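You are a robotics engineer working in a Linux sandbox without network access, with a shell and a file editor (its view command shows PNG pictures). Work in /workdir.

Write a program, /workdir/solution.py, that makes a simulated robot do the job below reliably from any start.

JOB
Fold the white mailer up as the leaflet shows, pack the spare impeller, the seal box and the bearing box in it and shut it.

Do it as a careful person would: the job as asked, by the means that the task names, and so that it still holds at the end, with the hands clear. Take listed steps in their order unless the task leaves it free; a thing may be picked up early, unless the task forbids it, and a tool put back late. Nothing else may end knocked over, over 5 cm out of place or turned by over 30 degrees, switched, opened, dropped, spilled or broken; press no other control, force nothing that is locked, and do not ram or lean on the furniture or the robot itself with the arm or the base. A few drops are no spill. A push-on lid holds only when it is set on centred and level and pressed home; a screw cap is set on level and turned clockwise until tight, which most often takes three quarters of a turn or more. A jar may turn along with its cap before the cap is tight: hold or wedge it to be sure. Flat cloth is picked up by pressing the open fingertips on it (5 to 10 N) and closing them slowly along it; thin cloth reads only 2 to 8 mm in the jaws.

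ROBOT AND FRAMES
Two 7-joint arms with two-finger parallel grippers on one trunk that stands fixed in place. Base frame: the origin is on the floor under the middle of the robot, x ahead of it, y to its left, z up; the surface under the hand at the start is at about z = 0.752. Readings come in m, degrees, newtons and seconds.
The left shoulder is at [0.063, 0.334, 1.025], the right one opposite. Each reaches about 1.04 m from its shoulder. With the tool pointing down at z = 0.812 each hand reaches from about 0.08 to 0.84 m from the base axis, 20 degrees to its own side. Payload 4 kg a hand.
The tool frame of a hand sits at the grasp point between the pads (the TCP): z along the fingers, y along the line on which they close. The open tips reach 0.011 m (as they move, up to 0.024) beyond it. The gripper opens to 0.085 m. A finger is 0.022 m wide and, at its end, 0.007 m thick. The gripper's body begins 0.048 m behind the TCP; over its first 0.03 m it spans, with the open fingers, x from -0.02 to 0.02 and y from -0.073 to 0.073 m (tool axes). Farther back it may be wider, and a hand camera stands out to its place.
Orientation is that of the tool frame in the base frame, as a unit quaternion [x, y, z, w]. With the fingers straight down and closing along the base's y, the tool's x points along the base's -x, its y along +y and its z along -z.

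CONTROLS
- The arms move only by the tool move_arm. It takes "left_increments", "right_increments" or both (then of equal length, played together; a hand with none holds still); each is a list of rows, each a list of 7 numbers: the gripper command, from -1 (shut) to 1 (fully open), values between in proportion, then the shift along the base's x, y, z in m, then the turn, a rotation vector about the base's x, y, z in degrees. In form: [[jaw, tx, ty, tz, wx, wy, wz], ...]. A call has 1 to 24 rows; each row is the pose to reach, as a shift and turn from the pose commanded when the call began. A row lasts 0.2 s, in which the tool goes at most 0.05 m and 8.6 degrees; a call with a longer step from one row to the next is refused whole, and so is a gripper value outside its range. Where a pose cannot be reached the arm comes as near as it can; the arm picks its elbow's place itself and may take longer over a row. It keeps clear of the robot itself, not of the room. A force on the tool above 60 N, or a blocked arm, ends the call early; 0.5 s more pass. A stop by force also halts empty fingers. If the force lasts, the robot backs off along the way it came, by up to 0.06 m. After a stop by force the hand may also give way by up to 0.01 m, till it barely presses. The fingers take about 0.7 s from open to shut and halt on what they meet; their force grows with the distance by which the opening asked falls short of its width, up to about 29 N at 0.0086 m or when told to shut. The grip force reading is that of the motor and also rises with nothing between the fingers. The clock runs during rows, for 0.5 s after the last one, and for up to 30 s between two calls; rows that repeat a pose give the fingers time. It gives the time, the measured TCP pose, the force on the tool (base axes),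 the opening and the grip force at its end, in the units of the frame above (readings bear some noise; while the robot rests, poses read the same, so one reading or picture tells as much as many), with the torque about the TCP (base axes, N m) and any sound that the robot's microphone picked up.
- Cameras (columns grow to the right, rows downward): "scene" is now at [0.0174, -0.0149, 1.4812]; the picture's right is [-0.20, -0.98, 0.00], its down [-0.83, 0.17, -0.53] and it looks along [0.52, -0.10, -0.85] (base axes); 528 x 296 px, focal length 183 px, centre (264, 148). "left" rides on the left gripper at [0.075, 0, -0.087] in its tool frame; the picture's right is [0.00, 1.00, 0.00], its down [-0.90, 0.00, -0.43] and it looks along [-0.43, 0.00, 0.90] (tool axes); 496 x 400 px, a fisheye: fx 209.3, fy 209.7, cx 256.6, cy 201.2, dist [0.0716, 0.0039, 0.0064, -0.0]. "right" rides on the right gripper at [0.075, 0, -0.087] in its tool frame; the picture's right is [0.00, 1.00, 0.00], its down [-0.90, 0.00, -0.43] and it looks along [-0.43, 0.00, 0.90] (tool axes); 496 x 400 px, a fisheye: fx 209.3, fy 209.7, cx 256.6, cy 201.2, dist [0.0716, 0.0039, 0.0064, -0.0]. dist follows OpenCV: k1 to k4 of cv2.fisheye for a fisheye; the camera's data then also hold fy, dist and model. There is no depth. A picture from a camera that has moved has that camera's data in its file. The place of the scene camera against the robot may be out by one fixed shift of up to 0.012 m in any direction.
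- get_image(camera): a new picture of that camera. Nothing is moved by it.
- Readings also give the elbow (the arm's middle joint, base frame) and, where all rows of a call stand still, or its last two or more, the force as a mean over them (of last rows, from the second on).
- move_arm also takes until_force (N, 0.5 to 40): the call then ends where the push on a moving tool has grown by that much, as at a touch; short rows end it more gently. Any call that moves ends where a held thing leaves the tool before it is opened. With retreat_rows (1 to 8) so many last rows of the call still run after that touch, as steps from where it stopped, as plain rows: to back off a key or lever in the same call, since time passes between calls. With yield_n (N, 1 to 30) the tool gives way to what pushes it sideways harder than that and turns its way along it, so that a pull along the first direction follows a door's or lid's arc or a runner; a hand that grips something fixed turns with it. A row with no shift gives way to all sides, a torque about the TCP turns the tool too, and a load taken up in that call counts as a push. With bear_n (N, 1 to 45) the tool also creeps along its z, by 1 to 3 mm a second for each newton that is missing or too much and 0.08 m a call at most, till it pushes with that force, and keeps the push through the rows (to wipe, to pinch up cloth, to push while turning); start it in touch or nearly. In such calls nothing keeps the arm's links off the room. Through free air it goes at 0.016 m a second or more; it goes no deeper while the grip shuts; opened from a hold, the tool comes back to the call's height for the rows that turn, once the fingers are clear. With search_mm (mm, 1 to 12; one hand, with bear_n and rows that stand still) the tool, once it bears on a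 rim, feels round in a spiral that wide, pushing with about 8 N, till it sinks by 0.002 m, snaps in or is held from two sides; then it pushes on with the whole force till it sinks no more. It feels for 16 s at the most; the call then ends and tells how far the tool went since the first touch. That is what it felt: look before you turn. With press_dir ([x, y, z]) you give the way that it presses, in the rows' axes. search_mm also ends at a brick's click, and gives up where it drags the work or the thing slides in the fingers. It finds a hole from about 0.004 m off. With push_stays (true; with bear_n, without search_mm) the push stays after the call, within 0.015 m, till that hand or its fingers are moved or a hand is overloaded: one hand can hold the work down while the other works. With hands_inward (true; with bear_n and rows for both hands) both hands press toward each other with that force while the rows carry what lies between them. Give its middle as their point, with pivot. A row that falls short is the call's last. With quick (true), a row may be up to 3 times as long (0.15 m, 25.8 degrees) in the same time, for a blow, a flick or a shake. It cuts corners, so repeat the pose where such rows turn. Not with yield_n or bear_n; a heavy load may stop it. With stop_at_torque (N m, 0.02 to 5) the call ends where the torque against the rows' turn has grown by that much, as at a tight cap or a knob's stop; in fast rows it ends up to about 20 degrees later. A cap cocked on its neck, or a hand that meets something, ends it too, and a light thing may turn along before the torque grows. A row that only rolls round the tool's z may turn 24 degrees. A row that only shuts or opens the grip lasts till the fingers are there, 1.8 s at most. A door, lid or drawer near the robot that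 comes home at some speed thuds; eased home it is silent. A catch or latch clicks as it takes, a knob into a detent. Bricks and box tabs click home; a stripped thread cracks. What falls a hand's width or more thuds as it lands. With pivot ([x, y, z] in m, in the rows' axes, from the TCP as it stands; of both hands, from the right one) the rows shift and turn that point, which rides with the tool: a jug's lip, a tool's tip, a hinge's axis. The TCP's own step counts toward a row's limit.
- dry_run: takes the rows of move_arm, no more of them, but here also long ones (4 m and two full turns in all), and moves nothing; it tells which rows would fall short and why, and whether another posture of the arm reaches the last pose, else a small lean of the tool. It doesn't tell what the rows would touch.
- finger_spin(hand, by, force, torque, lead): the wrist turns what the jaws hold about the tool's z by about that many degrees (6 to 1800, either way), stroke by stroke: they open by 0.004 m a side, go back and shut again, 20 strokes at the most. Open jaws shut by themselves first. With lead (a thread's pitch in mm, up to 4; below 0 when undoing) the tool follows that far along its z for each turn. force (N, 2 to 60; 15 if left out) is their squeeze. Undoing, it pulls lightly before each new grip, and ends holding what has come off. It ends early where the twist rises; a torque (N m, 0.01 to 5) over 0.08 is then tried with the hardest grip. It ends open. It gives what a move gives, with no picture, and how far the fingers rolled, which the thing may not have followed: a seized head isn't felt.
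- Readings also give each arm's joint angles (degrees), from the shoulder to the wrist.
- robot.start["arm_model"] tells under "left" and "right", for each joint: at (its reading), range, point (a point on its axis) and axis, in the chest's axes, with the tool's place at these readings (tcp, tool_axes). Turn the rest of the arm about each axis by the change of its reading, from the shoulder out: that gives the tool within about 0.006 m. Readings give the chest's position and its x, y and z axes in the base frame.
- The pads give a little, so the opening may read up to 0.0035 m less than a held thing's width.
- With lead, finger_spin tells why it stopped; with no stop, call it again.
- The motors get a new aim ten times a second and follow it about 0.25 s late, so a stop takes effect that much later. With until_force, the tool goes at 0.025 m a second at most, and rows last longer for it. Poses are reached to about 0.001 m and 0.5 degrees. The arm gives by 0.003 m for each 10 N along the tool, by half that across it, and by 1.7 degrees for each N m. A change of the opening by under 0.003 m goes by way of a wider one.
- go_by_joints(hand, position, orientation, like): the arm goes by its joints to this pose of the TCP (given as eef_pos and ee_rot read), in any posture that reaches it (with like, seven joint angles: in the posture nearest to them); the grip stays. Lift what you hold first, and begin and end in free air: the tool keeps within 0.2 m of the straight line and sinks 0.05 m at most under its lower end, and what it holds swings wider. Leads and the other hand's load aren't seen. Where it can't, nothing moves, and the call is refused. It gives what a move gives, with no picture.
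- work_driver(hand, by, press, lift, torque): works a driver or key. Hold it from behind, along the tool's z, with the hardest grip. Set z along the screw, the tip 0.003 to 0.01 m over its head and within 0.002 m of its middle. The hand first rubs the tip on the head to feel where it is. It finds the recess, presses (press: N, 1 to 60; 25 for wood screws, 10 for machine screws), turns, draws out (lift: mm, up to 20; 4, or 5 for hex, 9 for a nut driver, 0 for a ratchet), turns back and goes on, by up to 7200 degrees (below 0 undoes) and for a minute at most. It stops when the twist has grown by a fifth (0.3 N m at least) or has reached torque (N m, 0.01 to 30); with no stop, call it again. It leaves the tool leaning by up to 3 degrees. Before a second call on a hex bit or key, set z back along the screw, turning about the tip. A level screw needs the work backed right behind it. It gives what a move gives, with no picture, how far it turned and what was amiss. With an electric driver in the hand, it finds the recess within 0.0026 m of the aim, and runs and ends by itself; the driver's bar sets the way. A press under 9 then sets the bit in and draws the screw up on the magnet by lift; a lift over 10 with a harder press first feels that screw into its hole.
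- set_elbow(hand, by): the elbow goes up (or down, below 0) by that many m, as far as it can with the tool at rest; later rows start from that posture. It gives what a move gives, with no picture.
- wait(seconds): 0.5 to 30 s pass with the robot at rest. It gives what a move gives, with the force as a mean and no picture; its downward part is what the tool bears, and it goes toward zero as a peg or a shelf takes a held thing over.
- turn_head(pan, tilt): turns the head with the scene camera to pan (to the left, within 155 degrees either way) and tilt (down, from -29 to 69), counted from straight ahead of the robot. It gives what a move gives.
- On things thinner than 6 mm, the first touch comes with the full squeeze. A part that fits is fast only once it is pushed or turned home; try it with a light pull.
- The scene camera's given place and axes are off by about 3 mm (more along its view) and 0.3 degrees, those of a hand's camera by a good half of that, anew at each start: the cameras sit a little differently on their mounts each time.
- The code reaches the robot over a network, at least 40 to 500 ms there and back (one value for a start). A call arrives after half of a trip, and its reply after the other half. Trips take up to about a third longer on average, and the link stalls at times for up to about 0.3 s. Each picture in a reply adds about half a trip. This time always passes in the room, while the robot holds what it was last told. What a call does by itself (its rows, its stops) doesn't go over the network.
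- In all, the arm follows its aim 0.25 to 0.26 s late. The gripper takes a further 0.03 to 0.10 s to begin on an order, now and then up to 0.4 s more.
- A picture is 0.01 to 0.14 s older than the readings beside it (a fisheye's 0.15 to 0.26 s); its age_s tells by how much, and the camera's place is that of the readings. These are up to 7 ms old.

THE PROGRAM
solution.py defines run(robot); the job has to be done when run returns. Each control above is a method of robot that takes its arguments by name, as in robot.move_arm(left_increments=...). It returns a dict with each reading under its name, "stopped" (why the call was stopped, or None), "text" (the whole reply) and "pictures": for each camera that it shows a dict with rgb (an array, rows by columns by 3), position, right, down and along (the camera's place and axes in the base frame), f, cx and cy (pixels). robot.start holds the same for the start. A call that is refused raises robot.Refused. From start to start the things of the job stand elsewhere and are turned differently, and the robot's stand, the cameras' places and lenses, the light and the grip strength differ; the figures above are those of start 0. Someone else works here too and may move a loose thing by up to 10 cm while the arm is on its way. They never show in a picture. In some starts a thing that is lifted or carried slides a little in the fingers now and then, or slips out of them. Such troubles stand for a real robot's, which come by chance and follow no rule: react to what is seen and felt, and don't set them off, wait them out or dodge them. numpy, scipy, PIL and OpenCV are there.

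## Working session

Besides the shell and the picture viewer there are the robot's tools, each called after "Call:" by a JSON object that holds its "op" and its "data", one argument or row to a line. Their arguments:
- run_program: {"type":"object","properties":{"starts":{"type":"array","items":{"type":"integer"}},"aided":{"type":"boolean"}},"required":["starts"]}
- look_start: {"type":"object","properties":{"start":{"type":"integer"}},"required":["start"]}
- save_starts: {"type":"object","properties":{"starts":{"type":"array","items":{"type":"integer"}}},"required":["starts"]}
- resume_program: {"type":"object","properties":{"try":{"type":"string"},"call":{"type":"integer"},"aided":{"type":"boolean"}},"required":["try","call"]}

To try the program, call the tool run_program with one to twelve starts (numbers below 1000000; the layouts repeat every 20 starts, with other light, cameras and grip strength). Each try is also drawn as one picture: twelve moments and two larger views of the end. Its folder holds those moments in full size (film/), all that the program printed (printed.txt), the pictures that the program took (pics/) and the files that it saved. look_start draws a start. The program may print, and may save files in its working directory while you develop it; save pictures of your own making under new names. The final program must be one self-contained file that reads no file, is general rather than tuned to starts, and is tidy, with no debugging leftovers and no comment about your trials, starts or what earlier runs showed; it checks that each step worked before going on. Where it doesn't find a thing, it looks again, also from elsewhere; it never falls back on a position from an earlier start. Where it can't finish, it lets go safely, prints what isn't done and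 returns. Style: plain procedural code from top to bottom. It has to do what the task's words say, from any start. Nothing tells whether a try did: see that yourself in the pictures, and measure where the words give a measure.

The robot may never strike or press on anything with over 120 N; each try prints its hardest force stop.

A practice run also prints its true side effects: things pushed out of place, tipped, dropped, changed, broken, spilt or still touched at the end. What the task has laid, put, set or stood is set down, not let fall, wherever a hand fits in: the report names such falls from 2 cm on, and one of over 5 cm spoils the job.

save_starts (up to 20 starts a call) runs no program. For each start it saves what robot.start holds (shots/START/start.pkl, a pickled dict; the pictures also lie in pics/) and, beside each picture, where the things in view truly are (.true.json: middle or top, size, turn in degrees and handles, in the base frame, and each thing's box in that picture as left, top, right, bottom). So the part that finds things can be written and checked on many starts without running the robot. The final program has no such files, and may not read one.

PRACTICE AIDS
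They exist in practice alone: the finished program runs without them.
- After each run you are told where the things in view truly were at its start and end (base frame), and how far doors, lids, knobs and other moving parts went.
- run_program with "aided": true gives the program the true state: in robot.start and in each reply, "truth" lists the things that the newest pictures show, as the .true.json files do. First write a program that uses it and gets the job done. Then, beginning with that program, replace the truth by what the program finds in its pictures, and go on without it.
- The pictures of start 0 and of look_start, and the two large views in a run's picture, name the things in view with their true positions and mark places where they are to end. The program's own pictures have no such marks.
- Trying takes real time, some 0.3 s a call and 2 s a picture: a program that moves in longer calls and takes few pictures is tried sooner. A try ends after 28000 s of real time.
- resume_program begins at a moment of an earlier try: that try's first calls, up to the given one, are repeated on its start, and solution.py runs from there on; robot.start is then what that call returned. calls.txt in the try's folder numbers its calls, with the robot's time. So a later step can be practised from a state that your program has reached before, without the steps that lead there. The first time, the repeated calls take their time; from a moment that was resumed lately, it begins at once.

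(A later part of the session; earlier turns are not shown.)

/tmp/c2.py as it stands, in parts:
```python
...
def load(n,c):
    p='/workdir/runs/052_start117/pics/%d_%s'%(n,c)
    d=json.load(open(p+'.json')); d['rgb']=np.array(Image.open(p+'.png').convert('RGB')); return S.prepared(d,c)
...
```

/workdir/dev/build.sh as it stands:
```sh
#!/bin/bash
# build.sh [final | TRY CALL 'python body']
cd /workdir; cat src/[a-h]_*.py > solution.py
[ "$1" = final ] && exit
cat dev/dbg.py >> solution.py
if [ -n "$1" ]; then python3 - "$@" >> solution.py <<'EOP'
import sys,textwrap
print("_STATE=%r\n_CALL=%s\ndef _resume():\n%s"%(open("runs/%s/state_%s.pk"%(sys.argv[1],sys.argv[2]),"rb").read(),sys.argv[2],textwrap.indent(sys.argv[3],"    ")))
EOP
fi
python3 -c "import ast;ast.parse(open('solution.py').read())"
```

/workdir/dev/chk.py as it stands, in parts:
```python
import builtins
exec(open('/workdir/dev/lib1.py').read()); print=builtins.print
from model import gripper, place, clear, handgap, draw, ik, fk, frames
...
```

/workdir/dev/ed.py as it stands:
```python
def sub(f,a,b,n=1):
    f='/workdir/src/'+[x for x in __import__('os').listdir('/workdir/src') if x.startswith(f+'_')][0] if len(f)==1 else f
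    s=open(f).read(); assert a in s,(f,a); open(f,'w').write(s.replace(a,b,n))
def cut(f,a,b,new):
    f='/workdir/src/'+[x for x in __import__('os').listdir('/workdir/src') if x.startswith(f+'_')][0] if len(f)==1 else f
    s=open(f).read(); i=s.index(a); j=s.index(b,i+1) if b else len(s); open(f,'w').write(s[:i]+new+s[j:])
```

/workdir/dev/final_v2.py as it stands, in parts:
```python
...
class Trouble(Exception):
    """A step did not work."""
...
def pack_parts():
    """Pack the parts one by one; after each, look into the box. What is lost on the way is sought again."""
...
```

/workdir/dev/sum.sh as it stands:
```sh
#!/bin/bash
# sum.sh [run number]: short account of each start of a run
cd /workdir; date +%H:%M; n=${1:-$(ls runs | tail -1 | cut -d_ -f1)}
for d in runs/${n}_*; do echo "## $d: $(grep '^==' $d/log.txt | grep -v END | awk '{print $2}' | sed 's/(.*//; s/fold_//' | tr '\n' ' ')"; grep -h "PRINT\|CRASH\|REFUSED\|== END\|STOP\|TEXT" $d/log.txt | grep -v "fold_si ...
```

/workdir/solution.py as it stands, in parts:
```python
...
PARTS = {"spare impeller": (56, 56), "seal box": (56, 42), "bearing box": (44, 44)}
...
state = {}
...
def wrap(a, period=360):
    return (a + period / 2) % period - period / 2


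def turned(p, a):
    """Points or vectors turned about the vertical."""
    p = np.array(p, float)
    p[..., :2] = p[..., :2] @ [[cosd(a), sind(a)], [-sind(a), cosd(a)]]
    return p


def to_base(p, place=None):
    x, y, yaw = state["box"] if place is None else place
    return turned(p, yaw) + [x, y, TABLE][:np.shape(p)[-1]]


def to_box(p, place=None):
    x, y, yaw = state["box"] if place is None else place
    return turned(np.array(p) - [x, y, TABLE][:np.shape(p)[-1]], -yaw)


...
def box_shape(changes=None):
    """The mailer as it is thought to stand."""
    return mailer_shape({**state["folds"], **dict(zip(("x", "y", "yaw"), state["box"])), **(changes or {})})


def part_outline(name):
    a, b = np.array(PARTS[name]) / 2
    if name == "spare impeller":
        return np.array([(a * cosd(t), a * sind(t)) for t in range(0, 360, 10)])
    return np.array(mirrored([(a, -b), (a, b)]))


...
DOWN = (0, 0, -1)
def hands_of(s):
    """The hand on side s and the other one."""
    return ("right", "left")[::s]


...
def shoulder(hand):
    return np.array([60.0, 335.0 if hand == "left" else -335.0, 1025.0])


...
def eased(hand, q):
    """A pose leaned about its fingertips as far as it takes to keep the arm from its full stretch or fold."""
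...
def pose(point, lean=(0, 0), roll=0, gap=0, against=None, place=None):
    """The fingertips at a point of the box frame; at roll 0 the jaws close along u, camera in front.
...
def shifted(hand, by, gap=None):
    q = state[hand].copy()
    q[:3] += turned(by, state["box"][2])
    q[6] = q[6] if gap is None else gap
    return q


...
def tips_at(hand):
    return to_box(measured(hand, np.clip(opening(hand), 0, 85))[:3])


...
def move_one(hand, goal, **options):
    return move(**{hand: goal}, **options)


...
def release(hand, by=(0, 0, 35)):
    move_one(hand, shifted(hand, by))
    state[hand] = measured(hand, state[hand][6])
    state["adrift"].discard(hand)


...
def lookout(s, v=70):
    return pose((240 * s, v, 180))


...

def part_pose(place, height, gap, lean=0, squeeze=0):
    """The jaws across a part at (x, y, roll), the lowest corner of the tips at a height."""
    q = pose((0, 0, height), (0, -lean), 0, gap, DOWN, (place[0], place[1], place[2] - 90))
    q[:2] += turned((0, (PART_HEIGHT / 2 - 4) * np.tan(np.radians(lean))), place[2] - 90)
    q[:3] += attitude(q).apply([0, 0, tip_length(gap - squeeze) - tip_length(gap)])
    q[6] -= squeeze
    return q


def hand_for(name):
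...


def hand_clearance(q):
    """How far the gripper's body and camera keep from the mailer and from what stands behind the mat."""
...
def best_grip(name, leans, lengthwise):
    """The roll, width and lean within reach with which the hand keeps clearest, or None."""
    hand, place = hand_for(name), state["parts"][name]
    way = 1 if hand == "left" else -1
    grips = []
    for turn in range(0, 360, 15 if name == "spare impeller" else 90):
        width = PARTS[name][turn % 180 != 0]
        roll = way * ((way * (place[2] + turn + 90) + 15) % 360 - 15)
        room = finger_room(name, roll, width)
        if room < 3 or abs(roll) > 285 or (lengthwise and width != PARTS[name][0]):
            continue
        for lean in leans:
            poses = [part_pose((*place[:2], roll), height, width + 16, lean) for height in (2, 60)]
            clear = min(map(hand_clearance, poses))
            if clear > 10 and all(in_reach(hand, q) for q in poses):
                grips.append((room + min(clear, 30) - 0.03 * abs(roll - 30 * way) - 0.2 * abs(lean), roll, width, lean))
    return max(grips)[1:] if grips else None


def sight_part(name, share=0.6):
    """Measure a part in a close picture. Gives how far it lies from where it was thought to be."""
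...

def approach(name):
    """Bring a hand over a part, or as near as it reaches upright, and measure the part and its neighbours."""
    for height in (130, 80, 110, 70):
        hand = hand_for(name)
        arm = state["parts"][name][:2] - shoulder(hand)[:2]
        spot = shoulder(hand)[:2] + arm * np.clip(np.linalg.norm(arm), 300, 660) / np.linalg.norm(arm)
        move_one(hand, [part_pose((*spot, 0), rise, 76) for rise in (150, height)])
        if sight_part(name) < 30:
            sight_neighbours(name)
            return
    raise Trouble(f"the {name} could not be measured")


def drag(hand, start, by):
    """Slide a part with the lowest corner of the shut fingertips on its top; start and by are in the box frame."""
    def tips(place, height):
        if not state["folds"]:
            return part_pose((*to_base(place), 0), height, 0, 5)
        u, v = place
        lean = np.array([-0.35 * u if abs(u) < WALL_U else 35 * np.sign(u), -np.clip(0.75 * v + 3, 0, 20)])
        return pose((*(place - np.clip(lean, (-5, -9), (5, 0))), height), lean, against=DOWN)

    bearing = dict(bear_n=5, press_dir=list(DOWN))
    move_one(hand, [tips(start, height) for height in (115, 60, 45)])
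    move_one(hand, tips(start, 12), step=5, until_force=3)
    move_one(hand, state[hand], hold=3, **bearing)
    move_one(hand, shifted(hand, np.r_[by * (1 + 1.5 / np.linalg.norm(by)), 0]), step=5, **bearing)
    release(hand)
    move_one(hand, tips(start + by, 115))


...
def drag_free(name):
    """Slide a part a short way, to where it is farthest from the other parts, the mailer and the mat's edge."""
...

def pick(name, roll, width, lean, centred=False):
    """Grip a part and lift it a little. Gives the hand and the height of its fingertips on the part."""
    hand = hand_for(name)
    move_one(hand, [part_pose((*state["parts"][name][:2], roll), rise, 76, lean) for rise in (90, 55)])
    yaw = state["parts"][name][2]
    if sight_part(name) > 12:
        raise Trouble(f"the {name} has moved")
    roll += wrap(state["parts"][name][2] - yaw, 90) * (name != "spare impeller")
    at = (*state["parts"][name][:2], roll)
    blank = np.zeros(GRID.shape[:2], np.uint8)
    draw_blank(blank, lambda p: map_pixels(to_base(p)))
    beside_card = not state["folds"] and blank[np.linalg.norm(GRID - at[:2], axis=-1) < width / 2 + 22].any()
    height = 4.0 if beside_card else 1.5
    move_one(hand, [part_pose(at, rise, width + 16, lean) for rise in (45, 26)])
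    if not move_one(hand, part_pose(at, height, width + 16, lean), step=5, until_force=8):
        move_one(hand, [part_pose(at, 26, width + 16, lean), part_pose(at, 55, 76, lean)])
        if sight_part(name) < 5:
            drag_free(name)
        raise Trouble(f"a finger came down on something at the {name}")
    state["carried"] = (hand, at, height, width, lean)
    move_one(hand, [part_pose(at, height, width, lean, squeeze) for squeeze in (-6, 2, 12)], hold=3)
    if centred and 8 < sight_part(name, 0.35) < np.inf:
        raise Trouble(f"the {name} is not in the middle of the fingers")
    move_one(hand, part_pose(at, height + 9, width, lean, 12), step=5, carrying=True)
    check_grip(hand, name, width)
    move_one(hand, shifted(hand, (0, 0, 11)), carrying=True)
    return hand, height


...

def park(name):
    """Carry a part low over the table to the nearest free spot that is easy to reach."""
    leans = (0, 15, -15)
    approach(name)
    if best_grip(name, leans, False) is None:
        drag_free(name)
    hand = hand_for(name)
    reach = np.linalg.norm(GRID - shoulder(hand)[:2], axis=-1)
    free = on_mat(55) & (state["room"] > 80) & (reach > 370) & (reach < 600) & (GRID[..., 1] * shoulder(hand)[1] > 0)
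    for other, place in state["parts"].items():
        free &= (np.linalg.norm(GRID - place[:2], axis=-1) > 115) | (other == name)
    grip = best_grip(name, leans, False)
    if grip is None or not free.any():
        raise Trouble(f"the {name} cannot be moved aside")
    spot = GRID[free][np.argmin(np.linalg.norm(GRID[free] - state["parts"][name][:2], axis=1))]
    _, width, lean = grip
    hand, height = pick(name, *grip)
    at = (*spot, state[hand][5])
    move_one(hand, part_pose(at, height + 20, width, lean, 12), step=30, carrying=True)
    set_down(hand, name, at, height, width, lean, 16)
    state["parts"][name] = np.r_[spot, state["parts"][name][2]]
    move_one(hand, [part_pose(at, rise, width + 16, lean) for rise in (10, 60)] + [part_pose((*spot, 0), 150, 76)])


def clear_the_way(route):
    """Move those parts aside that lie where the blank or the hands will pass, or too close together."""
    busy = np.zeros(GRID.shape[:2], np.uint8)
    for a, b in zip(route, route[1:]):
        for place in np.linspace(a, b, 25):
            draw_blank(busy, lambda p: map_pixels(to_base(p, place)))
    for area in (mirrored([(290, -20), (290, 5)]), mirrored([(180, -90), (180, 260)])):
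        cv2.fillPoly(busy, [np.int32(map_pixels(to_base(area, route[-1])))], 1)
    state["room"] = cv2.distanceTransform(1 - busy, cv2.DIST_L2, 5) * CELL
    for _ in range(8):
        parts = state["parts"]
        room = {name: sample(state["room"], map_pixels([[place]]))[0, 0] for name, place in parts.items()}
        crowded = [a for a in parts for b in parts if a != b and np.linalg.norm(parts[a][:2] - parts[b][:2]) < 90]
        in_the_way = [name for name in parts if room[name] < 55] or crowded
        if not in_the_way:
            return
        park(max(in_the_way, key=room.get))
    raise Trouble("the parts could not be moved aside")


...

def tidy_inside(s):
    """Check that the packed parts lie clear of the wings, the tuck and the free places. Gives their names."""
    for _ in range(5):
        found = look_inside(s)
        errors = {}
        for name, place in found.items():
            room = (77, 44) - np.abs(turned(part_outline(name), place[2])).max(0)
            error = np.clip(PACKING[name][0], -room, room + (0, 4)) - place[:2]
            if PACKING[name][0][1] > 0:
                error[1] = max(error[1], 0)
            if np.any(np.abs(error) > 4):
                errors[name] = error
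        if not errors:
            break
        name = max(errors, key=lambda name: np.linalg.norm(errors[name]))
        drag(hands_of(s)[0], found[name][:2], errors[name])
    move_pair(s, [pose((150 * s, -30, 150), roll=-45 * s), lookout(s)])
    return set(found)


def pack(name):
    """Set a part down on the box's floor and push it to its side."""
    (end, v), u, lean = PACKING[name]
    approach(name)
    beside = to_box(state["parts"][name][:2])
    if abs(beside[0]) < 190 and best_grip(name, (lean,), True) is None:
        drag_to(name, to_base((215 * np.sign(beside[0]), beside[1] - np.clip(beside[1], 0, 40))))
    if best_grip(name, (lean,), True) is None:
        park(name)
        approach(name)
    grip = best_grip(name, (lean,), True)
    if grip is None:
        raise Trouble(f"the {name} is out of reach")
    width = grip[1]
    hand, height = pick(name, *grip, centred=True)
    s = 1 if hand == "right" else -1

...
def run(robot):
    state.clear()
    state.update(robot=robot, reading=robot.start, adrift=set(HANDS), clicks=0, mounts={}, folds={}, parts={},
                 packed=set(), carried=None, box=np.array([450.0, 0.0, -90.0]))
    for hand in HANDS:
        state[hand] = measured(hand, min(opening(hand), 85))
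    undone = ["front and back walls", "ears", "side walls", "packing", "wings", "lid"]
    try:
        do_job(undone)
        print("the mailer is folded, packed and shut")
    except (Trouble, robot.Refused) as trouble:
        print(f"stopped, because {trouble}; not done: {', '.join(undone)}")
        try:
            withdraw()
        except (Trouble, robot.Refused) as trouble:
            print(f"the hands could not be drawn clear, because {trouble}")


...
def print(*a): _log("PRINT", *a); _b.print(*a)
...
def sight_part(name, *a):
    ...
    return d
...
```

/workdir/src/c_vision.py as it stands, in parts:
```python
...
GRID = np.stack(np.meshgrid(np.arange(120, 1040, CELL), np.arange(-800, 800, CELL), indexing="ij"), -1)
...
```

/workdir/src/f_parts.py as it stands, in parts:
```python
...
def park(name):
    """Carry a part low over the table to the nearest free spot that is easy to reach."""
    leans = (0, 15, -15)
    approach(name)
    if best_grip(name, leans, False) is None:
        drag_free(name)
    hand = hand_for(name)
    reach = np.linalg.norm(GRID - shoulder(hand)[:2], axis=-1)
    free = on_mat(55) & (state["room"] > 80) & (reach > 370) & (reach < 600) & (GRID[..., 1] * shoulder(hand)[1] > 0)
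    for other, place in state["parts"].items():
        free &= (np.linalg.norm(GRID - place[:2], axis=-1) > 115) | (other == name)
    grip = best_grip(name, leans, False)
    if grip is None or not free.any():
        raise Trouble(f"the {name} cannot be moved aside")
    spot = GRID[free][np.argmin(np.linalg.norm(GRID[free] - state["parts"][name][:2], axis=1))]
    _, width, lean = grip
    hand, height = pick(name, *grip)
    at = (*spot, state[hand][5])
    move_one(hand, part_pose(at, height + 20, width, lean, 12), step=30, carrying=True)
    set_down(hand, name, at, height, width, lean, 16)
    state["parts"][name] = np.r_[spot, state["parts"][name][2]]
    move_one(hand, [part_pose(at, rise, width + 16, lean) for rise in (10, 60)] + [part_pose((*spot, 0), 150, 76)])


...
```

Call:
{"op": "resume_program", "data": {
  "try": "059_start137",
  "call": 260,
  "aided": true
}}

```text
start 137: the program ran to its end; ended at 1153 s after 375 calls; force stops 0; side effects: none; picture: runs/062_start137/film.png
truly, at the start (base frame, m): white mailer middle [0.559, -0.032, 0.753], turned -120.0 degrees; spare impeller middle [0.512, 0.337, 0.76], turned -50.0 degrees; white mailer inside top [0.563, -0.034, 0.755], turned -120.0 degrees; seal box middle [0.563, -0.266, 0.76], turned -25.0 degrees; bearing box middle [0.612, -0.338, 0.76], turned 88.0 degrees; white mailer left front ear middle [0.539, 0.109, 0.753], turned to -0.0 degrees (shut 90.0, open 0.0); white mailer left wall top middle [0.644, 0.117, 0.753], turned to 0.0 degrees (shut 90.0, open 0.0); white mailer left outer wall middle [0.624, 0.082, 0.753], turned to -0.0 degrees (shut 90.0, open 0.0); white mailer left inner wall middle [0.664, 0.152, 0.753], turned to 0.0 degrees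 (shut 90.0, open 0.0); white mailer front wall middle [0.482, 0.011, 0.753], turned to -0.0 degrees (shut 90.0, open 0.0); white mailer right inner wall middle [0.455, -0.216, 0.753], turned to 0.0 degrees (shut 90.0, open 0.0); white mailer left back ear middle [0.691, 0.023, 0.753], turned to 0.0 degrees (shut 90.0, open 0.0); white mailer right wall top middle [0.475, -0.182, 0.753], turned to 0.0 degrees (shut 90.0, open 0.0); white mailer right outer wall middle [0.495, -0.146, 0.753], turned to -0.0 degrees (shut 90.0, open 0.0); white mailer right back ear middle [0.58, -0.174, 0.753], turned to 0.0 degrees (shut 90.0, open 0.0); white mailer right front ear middle [0.428, -0.087, 0.753], turned to -0.0 degrees (shut 90.0, open 0.0)
truly, at the end (base frame, m): white mailer middle [0.532, 0.0, 0.753], turned -92.0 degrees; spare impeller middle [0.554, 0.048, 0.763], turned -88.0 degrees; white mailer inside top [0.536, 0.0, 0.755], turned -92.0 degrees; seal box middle [0.547, -0.322, 0.76], turned -27.0 degrees; bearing box middle [0.613, -0.339, 0.76], turned 89.0 degrees; white mailer right lid wing middle [0.591, -0.112, 0.877], turned to 1.2 degrees (shut 90.0, open 0.0); white mailer left lid wing middle [0.6, 0.107, 0.877], turned to 0.7 degrees (shut 90.0, open 0.0); white mailer left wall top middle [0.535, 0.09, 0.828], turned to 91.5 degrees (shut 90.0, open 0.0); white mailer right wall top middle [0.528, -0.09, 0.829], turned to 90.0 degrees (shut 90.0, open 0.0); white mailer right back ear middle [0.561, -0.092, 0.792], turned to 89.4 degrees (shut 90.0, open 0.0); white mailer left back ear middle [0.568, 0.088, 0.792], turned to 89.4 degrees (shut 90.0, open 0.0); white mailer left outer wall middle [0.536, 0.093, 0.791], turned to 89.6 degrees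 (shut 90.0, open 0.0); white mailer right outer wall middle [0.528, -0.094, 0.791], turned to 89.6 degrees (shut 90.0, open 0.0); white mailer left inner wall middle [0.535, 0.086, 0.792], turned to 87.9 degrees (shut 90.0, open 0.0); white mailer right inner wall middle [0.528, -0.087, 0.792], turned to 89.4 degrees (shut 90.0, open 0.0); white mailer tuck flap middle [0.604, -0.003, 0.961], turned to 1.0 degrees (shut 90.0, open 0.0)
truly, parts that move: white mailer left front ear turns from 90 (shut) to 0 (open) degrees: -0 at the start, -0 to 89.5 on the way, 89.5 at the end; white mailer left wall top turns from 90 (shut) to 0 (open) degrees: 0 at the start, 0 to 91.5 on the way, 91.5 at the end; white mailer left outer wall turns from 90 (shut) to 0 (open) degrees: -0 at the start, -0 to 89.6 on the way, 89.6 at the end; white mailer left inner wall turns from 90 (shut) to 0 (open) degrees: 0 at the start, 0 to 87.9 on the way, 87.9 at the end; white mailer front wall turns from 90 (shut) to 0 (open) degrees: -0 at the start, -0 to 89.8 on the way, 89.8 at the end; white mailer right inner wall turns from 90 (shut) to 0 (open) degrees: 0 at the start, 0 to 89.4 on the way, 89.4 at the end; white mailer left back ear turns from 90 (shut) to 0 (open) degrees: 0 at the start, 0 to 89.4 on the way, 89.4 at the end; white mailer right wall top turns from 90 (shut) to 0 (open) degrees: 0 at the start, 0 to 90 on the way, 90 at the end
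looking again, because a finger came down on something at the seal box
looking again, because a finger came down on something at the seal box
looking again, because a finger came down on something at the seal box
looking again, because a finger came down on something at the seal box
looking again, because a finger came down on something at the seal box
looking again, because a finger came down on something at the seal box
looking again, because a finger came down on something at the seal box
looking again, because a finger came down on something at the seal box
looking again, because a finger came down on something at the seal box
looking again, because a finger came down on something at the seal box
```

```bash
cd /workdir && dev/sum.sh 062; sed -n '/== pack(.seal/,/== withdraw/p' runs/062_start137/log.txt | cut -c1-150 | head -40; dev/build.sh 060_start137 52 'for name in ("seal box", "bearing box"):
    approach(name)
    drag_free(name)
    move_one(hand_for(name), shifted(hand_for(name), (0, 0, 20)))
attempt(lay_out, tries=5)
print("laid out", state["box"], state["parts"])'
```

```text
01:10
## runs/062_start137: pack drag withdraw pack drag withdraw pack drag withdraw pack drag withdraw pack drag withdraw pack drag withdraw pack drag withdraw pack drag withdraw pack drag withdraw pack drag withdraw 
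#278 556s pick:892  R(324,31,15)F(-0,-2,2)g72.4 STOP stopped in row 5 (right hand): the force on the tool changed by as much as was asked; the commanded pose now lies on the row's line, as far along as the tool got
PRINT looking again, because a finger came down on something at the seal box
#315 619s pick:892  R(323,30,15)F(-1,-1,2)g72.4 STOP stopped in row 5 (right hand): the force on the tool changed by as much as was asked; the commanded pose now lies on the row's line, as far along as the tool got
PRINT looking again, because a finger came down on something at the seal box
#352 681s pick:892  R(322,30,15)F(-0,-1,2)g73.0 STOP stopped in row 5 (right hand): the force on the tool changed by as much as was asked; the commanded pose now lies on the row's line, as far along as the tool got
PRINT looking again, because a finger came down on something at the seal box
#389 742s pick:892  R(322,30,15)F(-1,-0,2)g72.7 STOP stopped in row 5 (right hand): the force on the tool changed by as much as was asked; the commanded pose now lies on the row's line, as far along as the tool got
PRINT looking again, because a finger came down on something at the seal box
#426 804s pick:892  R(322,29,16)F(0,-1,1)g72.1 STOP stopped in row 5 (right hand): the force on the tool changed by as much as was asked; the commanded pose now lies on the row's line, as far along as the tool got
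PRINT looking again, because a finger came down on something at the seal box
#463 865s pick:892  R(323,30,15)F(-1,-1,2)g73.1 STOP stopped in row 5 (right hand): the force on the tool changed by as much as was asked; the commanded pose now lies on the row's line, as far along as the tool got
PRINT looking again, because a finger came down on something at the seal box
#500 926s pick:892  R(322,30,15)F(-0,-1,2)g72.7 STOP stopped in row 5 (right hand): the force on the tool changed by as much as was asked; the commanded pose now lies on the row's line, as far along as the tool got
PRINT looking again, because a finger came down on something at the seal box
#537 988s pick:892  R(323,29,15)F(0,-1,2)g73.0 STOP stopped in row 5 (right hand): the force on the tool changed by as much as was asked; the commanded pose now lies on the row's line, as far along as the tool got
PRINT looking again, because a finger came down on something at the seal box
#574 1049s pick:892  R(322,27,14)F(-1,-0,2)g72.4 STOP stopped in row 5 (right hand): the force on the tool changed by as much as was asked; the commanded pose now lies on the row's line, as far along as the tool got
PRINT looking again, because a finger came down on something at the seal box
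#611 1110s pick:892  R(322,28,15)F(-0,-1,2)g72.2 STOP stopped in row 5 (right hand): the force on the tool changed by as much as was asked; the commanded pose now lies on the row's line, as far along as the tool got
PRINT looking again, because a finger came down on something at the seal box
CRASH run:1637 | _resume:1653 | pack_parts:1491 Trouble('not all parts could be packed')
== END lbe=89 liw=88 llw=1 low=90 lwt=92 rbe=89 riw=89 rlw=1 row=90 rwt=90 tf=1 bw=84 rfe=90 lfe=90 fw=90
== pack('seal box',) @271 lbe=89 liw=88 llw=1 low=90 lwt=92 rbe=89 riw=89 rlw=1 row=90 rwt=90 tf=1 bw=84 rfe=90 lfe=90
#272 547s approach:832  R(311,30,132)F(1,-0,-1)g76.5
#273 0s sight_part:806 get_image
   PART seal box moved 10 err(1.3,0.7,1.0)
#274 0s sight_neighbours:817 get_image
#275 552s pick:881  R(320,28,56)F(-0,-1,1)g76.5
#276 0s sight_part:806 get_image
   PART seal box moved 1 err(1.2,-0.3,0.4)
#277 554s pick:891  R(322,27,26)F(-1,-0,-0)g72.4 | fw=90
#278 556s pick:892  R(324,31,15)F(-0,-2,2)g72.4 STOP stopped in row 5 (right hand): the force on the tool changed by as much as was asked; the command
#279 558s pick:893  R(322,29,55)F(-0,0,0)g76.4
#280 0s sight_part:806 get_image
   PART seal box moved 0 err(1.6,-0.5,0.1)
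== drag @280 lbe=89 liw=88 llw=1 low=90 lwt=92 rbe=89 riw=89 rlw=1 row=90 rwt=90 tf=1 bw=84 rfe=90 lfe=90 fw=90
#281 563s drag:849  R(317,38,51)F(-0,-0,0)
#282 565s drag:850  R(317,38,22)F(-0,-0,1) STOP stopped in row 7 (right hand): the force on the tool changed by as much as was asked; the commanded po
#283 567s drag:851  R(317,38,22)F(0,-1,5)
#284 570s drag:852  R(292,5,20)F(0,1,-0)
#285 571s drag:853  R(293,5,54)F(0,-0,-0)
#286 572s drag:854  R(292,-1,121)F(-0,0,-1)
#287 574s approach:832  R(296,-2,131)F(-1,1,-0)g75.9
#288 0s sight_part:806 get_image
   PART seal box moved 40 err(2.0,0.2,-0.1)
#289 577s approach:832  R(321,30,82)F(-0,0,-0)g75.9
#290 0s sight_part:806 get_image
   PART seal box moved 1 err(1.2,0.6,0.5)
#291 0s sight_neighbours:817 get_image
PRINT looking again, because a finger came down on something at the seal box
== withdraw() @291 lbe=89 liw=88 llw=1 low=90 lwt=92 rbe=89 riw=89 rlw=1 row=90 rwt=90 tf=1 bw=84 rfe=90 lfe=90 fw=90
== pack('seal box',) @308 lbe=89 liw=88 llw=1 low=90 lwt=92 rbe=89 riw=89 rlw=1 row=90 rwt=90 tf=1 bw=84 rfe=90 lfe=90 fw=90
#309 610s approach:832  R(312,30,130)F(-0,1,1)g76.5
#310 0s sight_part:806 get_image
   PART seal box moved 10 err(1.6,0.6,0.7)
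#311 0s sight_neighbours:817 get_image
#312 615s pick:881  R(323,30,55)F(-0,1,-0)g76.5
#313 0s sight_part:806 get_image
   PART seal box moved 1 err(1.6,-0.5,0.3)
#314 617s pick:891  R(324,29,27)F(-0,0,-0)g72.4
#315 619s pick:892  R(323,30,15)F(-1,-1,2)g72.4 STOP stopped in row 5 (right hand): the force on the tool changed by as much as was asked; the command
#316 621s pick:893  R(322,28,55)F(0,-0,-1)g76.5
```

Call:
{"op": "resume_program", "data": {
  "try": "060_start137",
  "call": 52,
  "aided": true
}}

```text
start 137: the program ran to its end; ended at 194 s after 70 calls; force stops 0; side effects: none; picture: runs/063_start137/film.png
truly, at the start (base frame, m): white mailer middle [0.559, -0.032, 0.753], turned -120.0 degrees; spare impeller middle [0.512, 0.337, 0.76], turned -50.0 degrees; white mailer inside top [0.563, -0.034, 0.755], turned -120.0 degrees; seal box middle [0.563, -0.266, 0.76], turned -25.0 degrees; bearing box middle [0.612, -0.338, 0.76], turned 88.0 degrees; white mailer left front ear middle [0.539, 0.109, 0.753], turned to -0.0 degrees (shut 90.0, open 0.0); white mailer left wall top middle [0.644, 0.117, 0.753], turned to 0.0 degrees (shut 90.0, open 0.0); white mailer left outer wall middle [0.624, 0.082, 0.753], turned to -0.0 degrees (shut 90.0, open 0.0); white mailer left inner wall middle [0.664, 0.152, 0.753], turned to 0.0 degrees (shut 90.0, open 0.0); white mailer front wall middle [0.482, 0.011, 0.753], turned to -0.0 degrees (shut 90.0, open 0.0); white mailer right inner wall middle [0.455, -0.216, 0.753], turned to 0.0 degrees (shut 90.0, open 0.0); white mailer left back ear middle [0.691, 0.023, 0.753], turned to 0.0 degrees (shut 90.0, open 0.0); white mailer right wall top middle [0.475, -0.182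, 0.753], turned to 0.0 degrees (shut 90.0, open 0.0); white mailer right outer wall middle [0.495, -0.146, 0.753], turned to -0.0 degrees (shut 90.0, open 0.0); white mailer right back ear middle [0.58, -0.174, 0.753], turned to 0.0 degrees (shut 90.0, open 0.0); white mailer right front ear middle [0.428, -0.087, 0.753], turned to -0.0 degrees (shut 90.0, open 0.0)
truly, at the end (base frame, m): white mailer middle [0.526, 0.0, 0.754], turned -92.0 degrees; spare impeller middle [0.59, 0.331, 0.76], turned -52.0 degrees; white mailer inside top [0.53, 0.0, 0.755], turned -92.0 degrees; seal box middle [0.504, -0.376, 0.76], turned -25.0 degrees; bearing box middle [0.612, -0.339, 0.76], turned 88.0 degrees; white mailer right inner wall middle [0.518, -0.212, 0.754], turned to 0.0 degrees (shut 90.0, open 0.0); white mailer left inner wall middle [0.533, 0.212, 0.754], turned to 0.0 degrees (shut 90.0, open 0.0); white mailer right wall top middle [0.52, -0.172, 0.754], turned to 0.0 degrees (shut 90.0, open 0.0); white mailer left wall top middle [0.532, 0.172, 0.754], turned to 0.0 degrees (shut 90.0, open 0.0); white mailer left front ear middle [0.442, 0.116, 0.753], turned to 0.0 degrees (shut 90.0, open 0.0); white mailer right front ear middle [0.434, -0.11, 0.754], turned to 0.0 degrees (shut 90.0, open 0.0); white mailer right outer wall middle [0.521, -0.131, 0.754], turned to -0.0 degrees (shut 90.0, open 0.0); white mailer left outer wall middle [0.53, 0.131, 0.754], turned to 0.0 degrees (shut 90.0, open 0.0); white mailer right back ear middle [0.609, -0.116, 0.754], turned to 0.0 degrees (shut 90.0, open 0.0); white mailer left back ear middle [0.617, 0.11, 0.754], turned to 0.0 degrees (shut 90.0, open 0.0); white mailer front wall middle [0.437, 0.003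, 0.753], turned to -0.0 degrees (shut 90.0, open 0.0)
truly, parts that move: white mailer left front ear turns from 90 (shut) to 0 (open) degrees: -0 at the start, -0 to -0 on the way, 0 at the end; white mailer left wall top turns from 90 (shut) to 0 (open) degrees: 0 at the start, 0 to 0 on the way, 0 at the end; white mailer left outer wall turns from 90 (shut) to 0 (open) degrees: -0 at the start, -0 to -0 on the way, 0 at the end; white mailer left inner wall turns from 90 (shut) to 0 (open) degrees: 0 at the start, 0 to 0 on the way, 0 at the end; white mailer front wall turns from 90 (shut) to 0 (open) degrees: -0 at the start, -0 to -0 on the way, -0 at the end; white mailer right inner wall turns from 90 (shut) to 0 (open) degrees: 0 at the start, 0 to 0 on the way, 0 at the end; white mailer left back ear turns from 90 (shut) to 0 (open) degrees: 0 at the start, 0 to 0 on the way, 0 at the end; white mailer right wall top turns from 90 (shut) to 0 (open) degrees: 0 at the start, 0 to 0 on the way, 0 at the end
laid out [525.97632949   0.90928466 -91.8487686 ] {'spare impeller': array([584., 328.,   0.]), 'seal box': array([ 508., -364.,    0.]), 'bearing box': array([ 604., -336.,    0.])}
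```

```bash
cd /workdir && dev/sum.sh 063; head -36 runs/063_start137/log.txt | cut -c1-150
```

```text
01:14
## runs/063_start137: drag drag lay_out park slide_blank 
PRINT laid out [525.97632949   0.90928466 -91.8487686 ] {'spare impeller': array([584., 328.,   0.]), 'seal box': array([ 508., -364.,    0.]), 'bearing box': array([ 604., -336.,    0.])}
== END 
#53 89s approach:832  R(193,112,129)F(-0,0,0)g76.5 | bea=(242,196,8)y-153 sea=(203,118,8)y94 imp=(-331,-152,8)y67 mai=(1,-1,1)y-1
#54 0s sight_part:806 get_image
   PART seal box moved 9 err(1.0,1.1,0.5)
#55 0s sight_neighbours:817 get_image
== drag @55 
#56 92s drag:849  R(201,117,44)F(-0,-0,-1)
#57 94s drag:850  R(201,119,17)F(-0,-0,1) STOP stopped in row 7 (right hand): the force on the tool changed by as much as was asked; the commanded pos
#58 96s drag:851  R(201,119,17)F(1,-2,5)
#59 99s drag:852  R(240,104,12)F(-0,-0,-0) | sea=(203,117,8)y94
#60 100s drag:853  R(240,105,48)F(-0,1,-0)
#61 101s drag:854  R(237,104,116)F(0,-0,0)
#62 102s approach:832  R(237,104,130)F(1,-1,-0)g76.3
#63 0s sight_part:806 get_image
   PART seal box moved 39 err(1.7,0.6,0.3)
#64 105s approach:832  R(201,117,78)F(-1,0,0)g76.3
#65 0s sight_part:806 get_image
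   PART seal box moved 0 err(1.7,0.6,-0.0)
#66 0s sight_neighbours:817 get_image
#67 108s _resume:1651  R(201,117,100)F(-1,-0,0)g76.3
#68 109s approach:832  R(242,195,129)F(1,-1,0)g76.3
#69 0s sight_part:806 get_image
   PART bearing box moved 1 err(2.0,-0.1,-89.6)
#70 0s sight_neighbours:817 get_image
== drag @70 
#71 112s drag:849  R(241,198,45)F(-0,-0,0)
#72 115s drag:850  R(241,197,16)F(0,-1,1) STOP stopped in row 7 (right hand): the force on the tool changed by as much as was asked; the commanded pos
#73 116s drag:851  R(241,198,16)F(1,-0,6)
#74 119s drag:852  R(263,232,14)F(-1,-0,-0) | bea=(243,196,8)y-153
#75 120s drag:853  R(262,234,50)F(0,-0,0)
#76 122s drag:854  R(260,233,115)F(-0,0,-1)
#77 123s approach:832  R(262,231,129)F(1,-0,-0)g76.4
#78 0s sight_part:806 get_image
   PART bearing box moved 40 err(1.5,0.6,-90.0)
#79 125s approach:832  R(241,197,80)F(0,0,0)g76.4
#80 0s sight_part:806 get_image
   PART bearing box moved 1 err(2.0,1.0,-89.6)
```

```bash
cd /workdir; for f in $(grep -l "^== drag" runs/*/log.txt | grep -v "06[23]_"); do echo "## $f"; grep -A8 "^== drag" $f | grep "drag:" | sed 's/STOP.*//' | cut -c1-130 | sed -n '3,4p;9,10p'; done | head -70
```

```text
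## runs/044_start4/log.txt
#242 510s drag:860  L(-45,22,22)F(-0,-1,5)
#243 511s drag:861  L(-46,17,21)F(1,1,4)
#250 526s drag:860  L(-44,23,23)F(-1,-1,6)
#251 527s drag:861  L(-46,16,20)F(1,-0,1)
## runs/046_start4/log.txt
#244 507s drag:872  L(-52,34,22)F(-1,1,5)
#245 509s drag:873  L(-52,22,21)F(0,3,4) | imp=(-47,13,11)y-178
#252 523s drag:872  L(-52,22,21)F(-1,-2,6)
#253 524s drag:873  L(-37,23,21)F(-3,-1,6) | row=90 imp=(-33,13,11)y-178
## runs/048_start7/log.txt
#334 566s drag:872  R(152,-22,18)F(-1,-1,5)
#335 569s drag:873  R(211,-22,12)F(-0,-1,0)
#427 698s drag:872  L(52,37,23)F(-2,-0,6)
#428 700s drag:873  L(26,37,24)F(4,-0,4) | bea=(22,27,11)y180
## runs/049_start21/log.txt
#284 507s drag:874  L(57,-22,20)F(-1,-1,5)
#285 508s drag:875  L(53,-21,20)F(2,1,5) | sea=(46,-20,11)y-1
## runs/049_start34/log.txt
#245 467s drag:874  L(21,-20,19)F(-2,-1,6)
#246 469s drag:875  L(53,-20,19)F(-3,-0,5) | sea=(43,-20,11)y0
```

```bash
cd /workdir && grep -A22 "^== drag" runs/048_start7/log.txt | head -24 | cut -c1-110 | grep "==\|PART\|PRINT"; cat > /tmp/cov.py <<'EOF'
import sys,pickle,numpy as np
sys.path.insert(0,'/workdir')
import solution as S
st=pickle.load(open('/workdir/runs/059_start137/state_260.pk','rb')); S.state.update(st)
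shape=S.box_shape(); S.box_shape=lambda c=None: shape
rng=np.random.default_rng(0)
for bx in (390,530):
    dx=bx-S.state["box"][0]; S.state["box"][0]=bx; S.state["mat"]=(S.state["mat"][0]+dx,*S.state["mat"][1:]); shape[:]=[s+[dx,0,0] for s in shape]
    for leans in ((0,15,-15),(0,15,-15,30,-30),(0,15,-15,30,-30,42,-42)):
        print(bx,leans)
        for u in (125,140,155,170):
            row=[]
            for v in (-40,0,30,60,100,150):
                ok=0
                for k in range(8):
                    n=("seal box","bearing box")[k%2]
                    S.state["parts"]={n:np.r_[S.to_base((u,v)),k*22.5+5]}
                    ok+=S.best_grip(n,leans,False) is not None
                row.append(ok)
            print("  u",u,row)
# neighbours
import cv2
tot=one=both=0
for _ in range(400):
    a=np.r_[S.to_base((330,0)),rng.uniform(0,180)]; ang=rng.uniform(0,360); yb=rng.uniform(0,180)
    for d in range(40,90):
        b=np.r_[a[:2]+S.turned((d,0),ang),yb]
        if cv2.intersectConvexConvex(np.float32(S.to_base(S.part_outline("seal box"),a)),np.float32(S.to_base(S.part_outline("bearing box"),b)))[0]<=0: break
    b[:2]+=S.turned((rng.uniform(0,8),0),ang)
    S.state["parts"]={"seal box":a,"bearing box":b}
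    g=[S.best_grip(n,(0,),False) is None for n in S.state["parts"]]
    tot+=1; one+=any(g); both+=all(g)
print(tot,one,both)
EOF
python3 /tmp/cov.py
```

```text
== drag @331 bw=84 llw=-1 lwt=87 rbe=89 rfe=90 riw=93 rlw=1 row=90 rwt=86 tf=1 lfe=90 low=90 liw=93 fw=90 lbe=
   PART seal box moved 57 err(-1.3,-0.5,-0.1)
   PART seal box moved 1 err(-0.8,-0.1,-0.3)
== park('seal box',) @341 bw=84 llw=-1 lwt=87 rbe=89 rfe=90 riw=93 rlw=1 row=90 rwt=86 tf=1 lfe=90 low=90 liw=
   PART seal box moved 0 err(-1.0,-0.2,-0.5)
   PART seal box moved 1 err(-0.0,-0.3,-0.5)
390 (0, 15, -15)
  u 125 [6, 0, 0, 0, 4, 8]
  u 140 [8, 0, 0, 0, 6, 8]
  u 155 [8, 4, 0, 0, 8, 8]
  u 170 [8, 6, 2, 0, 8, 8]
390 (0, 15, -15, 30, -30)
  u 125 [8, 0, 0, 0, 8, 8]
  u 140 [8, 2, 2, 2, 8, 8]
  u 155 [8, 6, 6, 8, 8, 8]
  u 170 [8, 6, 6, 8, 8, 8]
390 (0, 15, -15, 30, -30, 42, -42)
  u 125 [8, 0, 2, 8, 8, 8]
  u 140 [8, 2, 7, 8, 8, 8]
  u 155 [8, 6, 8, 8, 8, 8]
  u 170 [8, 8, 8, 8, 8, 8]
530 (0, 15, -15)
  u 125 [6, 0, 0, 0, 4, 8]
  u 140 [8, 0, 0, 0, 6, 8]
  u 155 [8, 4, 0, 0, 8, 8]
  u 170 [8, 6, 2, 0, 8, 8]
530 (0, 15, -15, 30, -30)
  u 125 [8, 0, 0, 0, 8, 8]
  u 140 [8, 4, 2, 2, 8, 8]
  u 155 [8, 6, 6, 8, 8, 8]
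  u 170 [8, 8, 7, 8, 8, 8]
530 (0, 15, -15, 30, -30, 42, -42)
  u 125 [8, 4, 4, 6, 8, 8]
  u 140 [8, 4, 8, 8, 8, 8]
  u 155 [8, 8, 8, 8, 8, 8]
  u 170 [8, 8, 8, 8, 8, 8]
400 70 0
```

```bash
cd /workdir && cat > /tmp/p.py <<'EOF'
import sys; sys.path.insert(0,'/workdir/dev')
from ed import *
cut('f','def drag(','def pick(','')
sub('f','def tidy_inside','''def drag(hand, start, by):
    """Slide a part over the box's floor with the lowest corner of the shut fingertips on its top."""
    def tips(place, height):
        lean = np.array([-0.35 * place[0], -np.clip(0.75 * place[1] + 3, 0, 20)])
        return pose((*(place - np.clip(lean, (-5, -9), (5, 0))), height), lean, against=DOWN)

    bearing = dict(bear_n=5, press_dir=list(DOWN))
    move_one(hand, [tips(start, height) for height in (115, 60, 45)])
    move_one(hand, tips(start, 12), step=5, until_force=3)
    move_one(hand, state[hand], hold=3, **bearing)
    move_one(hand, shifted(hand, np.r_[by * (1 + 1.5 / np.linalg.norm(by)), 0]), step=5, **bearing)
    release(hand)
    move_one(hand, tips(start + by, 115))


def tidy_inside''')
sub('f','''        move_one(hand, [part_pose(at, 26, width + 16, lean), part_pose(at, 55, 76, lean)])
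        if sight_part(name) < 5:
            drag_free(name)
''','''        state["blocked"].append(np.array(at))
''')
sub('h','packed=set(), carried=None,','packed=set(), carried=None, blocked=[],')
sub('f','''        if room < 3 or abs(roll) > 285 or (lengthwise and width != PARTS[name][0]):
''','''        blocked = any(np.linalg.norm(at[:2] - place[:2]) < 6 and abs(wrap(at[2] - roll, 180)) < 30
                      for at in state["blocked"])
        if room < 3 or blocked or abs(roll) > 285 or (lengthwise and width != PARTS[name][0]):
''')
sub('f','def approach(name):','''def standoff(name):
    """The spot nearest to a part over which a hand can turn clear of the standing lid."""
    u, v = to_box(state["parts"][name][:2])
    return to_base((np.copysign(max(abs(u), 235), u) if state["folds"] else u, v))


def approach(name):''')
sub('f','arm = state["parts"][name][:2] - shoulder(hand)[:2]','arm = standoff(name) - shoulder(hand)[:2]')
sub('f','''    move_one(hand, [part_pose((*state["parts"][name][:2], roll), rise, 76, lean) for rise in (90, 55)])
''','''    move_one(hand, [part_pose((*standoff(name), roll), 110, 76, lean),
                    part_pose((*state["parts"][name][:2], roll), 55, 76, lean)])
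''')
cut('f','def park(name):','    hand = hand_for(name)\n    reach','''def push_forward(name):
    """Push a part that lies close beside the mailer toward the front, with the shut fingertips."""
    hand, place = hand_for(name), state["parts"][name]
    u, v = to_box(place[:2])
    s = np.sign(u)
    behind = to_box(to_base(part_outline(name), place))[:, 1].max() + 18
    end = behind - 11 - max(v + 50, 20)

    def tips(out, v, height):
        return pose((u + s * out, v, height), (38 * s, 0), -270 * s, against=DOWN)

    move_one(hand, [tips(130, behind, 130), tips(70, behind, 50), tips(2, behind, 24)])
    if move_one(hand, tips(2, behind, 4), step=5, until_force=5):
        move_one(hand, tips(2, end, 4), step=5, until_force=10)
        place[:2] = to_base((u, tips_at(hand)[1] - (behind - 11 - v)))
    move_one(hand, [shifted(hand, by) for by in ((0, 6, 1), (70 * s, 6, 50), (130 * s, 6, 130))])


def carry_aside(name):
    """Carry a part low over the table to the nearest free spot that is easy to reach."""
''')
sub('f','best_grip(name, leans, False)','best_grip(name, PARKING_LEANS, False)')
sub('f','def part_pose(','PARKING_LEANS = (0, 15, -15)\n\n\ndef part_pose(')
sub('f','def clear_the_way','''def park(name):
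    """Move a part aside. Where the fingers have no room, first move its neighbour or push it from the mailer."""
    approach(name)
    if best_grip(name, PARKING_LEANS, False) is None:
        place = state["parts"][name][:2]
        close = [key for key, other in state["parts"].items() if key != name and np.linalg.norm(other[:2] - place) < 75]
        if close:
            approach(close[0])
            carry_aside(close[0])
        elif state["folds"] and abs(to_box(place)[0]) < 200:
            push_forward(name)
        approach(name)
    carry_aside(name)


def clear_the_way''')
cut('f','    beside = to_box(state["parts"][name][:2])','    if best_grip(name, (lean,), True) is None:\n        park','')
EOF
python3 /tmp/p.py && dev/build.sh final && awk 'length>120' src/*.py; cat > dev/near.py <<'EOF'
# offline: clearance of every row of approach + park + pack for parts near the mailer
import sys,pickle,numpy as np
sys.path.insert(0,'/workdir')
import solution as S
st=pickle.load(open('/workdir/runs/059_start137/state_260.pk','rb')); S.state.update(st,blocked=[])
shape=S.box_shape(); S.box_shape=lambda c=None: shape
card=np.concatenate(shape,axis=2)[0,0]
worst={}
def move(left=None,right=None,step=45,turn=8.4,**k):
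    f=sys._getframe(2); w="%s:%d"%(f.f_code.co_name,f.f_lineno)
    for h,g in zip(S.HANDS,(left,right)):
        if g is None: continue
        for q in np.atleast_2d(g):
            q=S.eased(h,q)
            if not w.startswith(("pack","set_down")):
                for p in np.linspace(S.state[h],q,2+int(max(abs(q-S.state[h]))/15)):
                    c=S.hand_clearance(p)
                    if c<worst.get(w,(99,))[0]: worst[w]=(round(c),tag)
            S.state[h]=q
    return True
S.move=move; S.sight_part=lambda *a:0; S.sight_neighbours=lambda n:0; S.check_grip=lambda *a:0
S.tips_at=lambda h:S.to_box(S.state[h][:3])
pushes=0; pf=S.push_forward
def push(n):
    global pushes; pushes+=1; pf(n)
S.push_forward=push
bad=[]
for s,names in ((1,("seal box","bearing box")),(-1,("spare impeller",))):
  for u in (120,140,160,180,210,240):
    for v in (-60,-30,0,30,60,100,150):
        for k in range(4 if s>0 else 1):
            n=names[k%len(names)]; tag=(n[:4],u*s,v,k)
            S.state["parts"]={n:np.r_[S.to_base((max(u,124 if s<0 else 0)*s,v)),k*42+5]}
            for t in (1,-1): S.state[S.hands_of(t)[0]]=S.lookout(t)
            try: S.pack(n)
            except S.Trouble as e: bad.append((tag,str(e)))
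print(worst,pushes,bad,sep="\n")
EOF
time python3 dev/near.py
```

```text
{'approach:843': (41, ('seal', 120, 60, 0)), 'pick:853': (9, ('seal', 120, 150, 0)), 'pick:864': (6, ('bear', 120, -60, 1)), 'pick:865': (6, ('bear', 120, -60, 1)), 'pick:869': (10, ('bear', 140, -30, 3)), 'pick:872': (8, ('bear', 120, -60, 1)), 'pick:874': (5, ('bear', 120, -60, 1)), 'carry_aside:936': (-15, ('bear', 180, 30, 3)), 'carry_aside:939': (3, ('bear', 180, 0, 3)), 'push_forward:915': (13, ('seal', 120, 60, 0)), 'push_forward:916': (13, ('seal', 120, 30, 2)), 'push_forward:917': (13, ('seal', 120, 30, 0)), 'push_forward:919': (27, ('bear', 120, 100, 3))}
45
[]
real	0m37.966s
user	0m37.899s
sys	0m0.236s
```

```bash
cd /workdir && cat > /tmp/p.py <<'EOF'
import sys; sys.path.insert(0,'/workdir/dev')
from ed import *
sub('f','''    spot = GRID[free][np.argmin(np.linalg.norm(GRID[free] - state["parts"][name][:2], axis=1))]
    _, width, lean = grip
''','''    roll, width, lean = grip
    start = state["parts"][name][:2]

    def clearance(spot):
        way = [(start + share * (spot - start), 22) for share in (0.25, 0.5, 0.75)] + [(spot, 2), (spot, 60)]
        return min(18, *(hand_clearance(part_pose((*p, roll), rise, width, lean)) for p, rise in way))

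    nearest = np.argsort(np.linalg.norm(GRID[free] - start, axis=1))
    spot = max(GRID[free][nearest[:1500:50]], key=clearance)
''')
sub('f','''    move_one(hand, [part_pose(at, rise, width + 16, lean) for rise in (10, 60)] + [part_pose((*spot, 0), 150, 76)])''',
'''    move_one(hand, [part_pose(at, rise, width + 16, lean) for rise in (10, 95)] + [part_pose((*spot, 0), 150, 76)])''')
EOF
python3 /tmp/p.py && dev/build.sh final && awk 'length>120' src/*.py; time python3 dev/near.py; sed -i 's/^shape=S.box_shape()/S.state["box"][0]-=140; S.state["mat"]=(S.state["mat"][0]-140,*S.state["mat"][1:]); S.state["room"]=np.roll(S.state["room"],-35,0)\nshape=S.box_shape()/' dev/near.py; python3 dev/near.py
```

```text
{'approach:843': (41, ('seal', 120, 60, 0)), 'pick:853': (9, ('seal', 120, 150, 0)), 'pick:864': (6, ('bear', 120, -60, 1)), 'pick:865': (6, ('bear', 120, -60, 1)), 'pick:869': (10, ('bear', 140, -30, 3)), 'pick:872': (8, ('bear', 120, -60, 1)), 'pick:874': (5, ('bear', 120, -60, 1)), 'carry_aside:943': (8, ('seal', 120, -30, 0)), 'carry_aside:946': (59, ('seal', 140, 150, 0)), 'push_forward:915': (13, ('seal', 120, 60, 0)), 'push_forward:916': (13, ('seal', 120, 30, 2)), 'push_forward:917': (13, ('seal', 120, 30, 0)), 'push_forward:919': (27, ('bear', 120, 100, 3))}
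45
[]
{'approach:843': (41, ('seal', 120, 60, 0)), 'pick:853': (9, ('seal', 120, 150, 0)), 'pick:864': (6, ('bear', 120, -60, 1)), 'pick:865': (6, ('bear', 120, -60, 1)), 'pick:869': (10, ('bear', 140, -30, 3)), 'pick:872': (8, ('bear', 120, -60, 1)), 'pick:874': (5, ('bear', 120, -60, 1)), 'carry_aside:943': (7, ('bear', 160, 0, 3)), 'carry_aside:946': (56, ('spar', -140, 30, 0)), 'push_forward:915': (13, ('seal', 120, 60, 0)), 'push_forward:916': (13, ('seal', 120, 30, 2)), 'push_forward:917': (13, ('seal', 120, 30, 0)), 'push_forward:919': (27, ('bear', 120, 100, 3))}
45
[]
real	0m48.161s
user	0m48.058s
sys	0m0.284s
```

```bash
cd /workdir && cat > dev/drops.sh <<'EOF'
#!/bin/bash
# drops.sh TRY CALL 'dict of drop places'
/workdir/dev/build.sh $1 $2 "global move_one
DROPS = $3
state['blocked'] = []
plain = move_one
def move_one(hand, goal, **k):
    f = _sys._getframe(1)
    if f.f_code.co_name == 'pack' and k.get('carrying') and len(goal) == 5 and 'step' not in k and DROPS.get(f.f_locals['name']):
        u = DROPS[f.f_locals['name']].pop(0)
        q = f.f_locals['held'](u * f.f_locals['s'], 92)
        plain(hand, [goal[0], q], **k)
        plain(hand, shifted(hand, (0, 0, 0), 80), hold=4)
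        raise Trouble('TEST DROP at %d' % u)
    return plain(hand, goal, **k)
pack_parts()
print('packed', state['packed'])"
EOF
chmod +x dev/drops.sh; sed -i 's/lay_out park slide_blank/lay_out park push_forward carry_aside slide_blank/' dev/dbg.py; dev/drops.sh 060_start137 230 '{"spare impeller":[128],"seal box":[126,108],"bearing box":[120,104]}'
```

```text
(no output)
```

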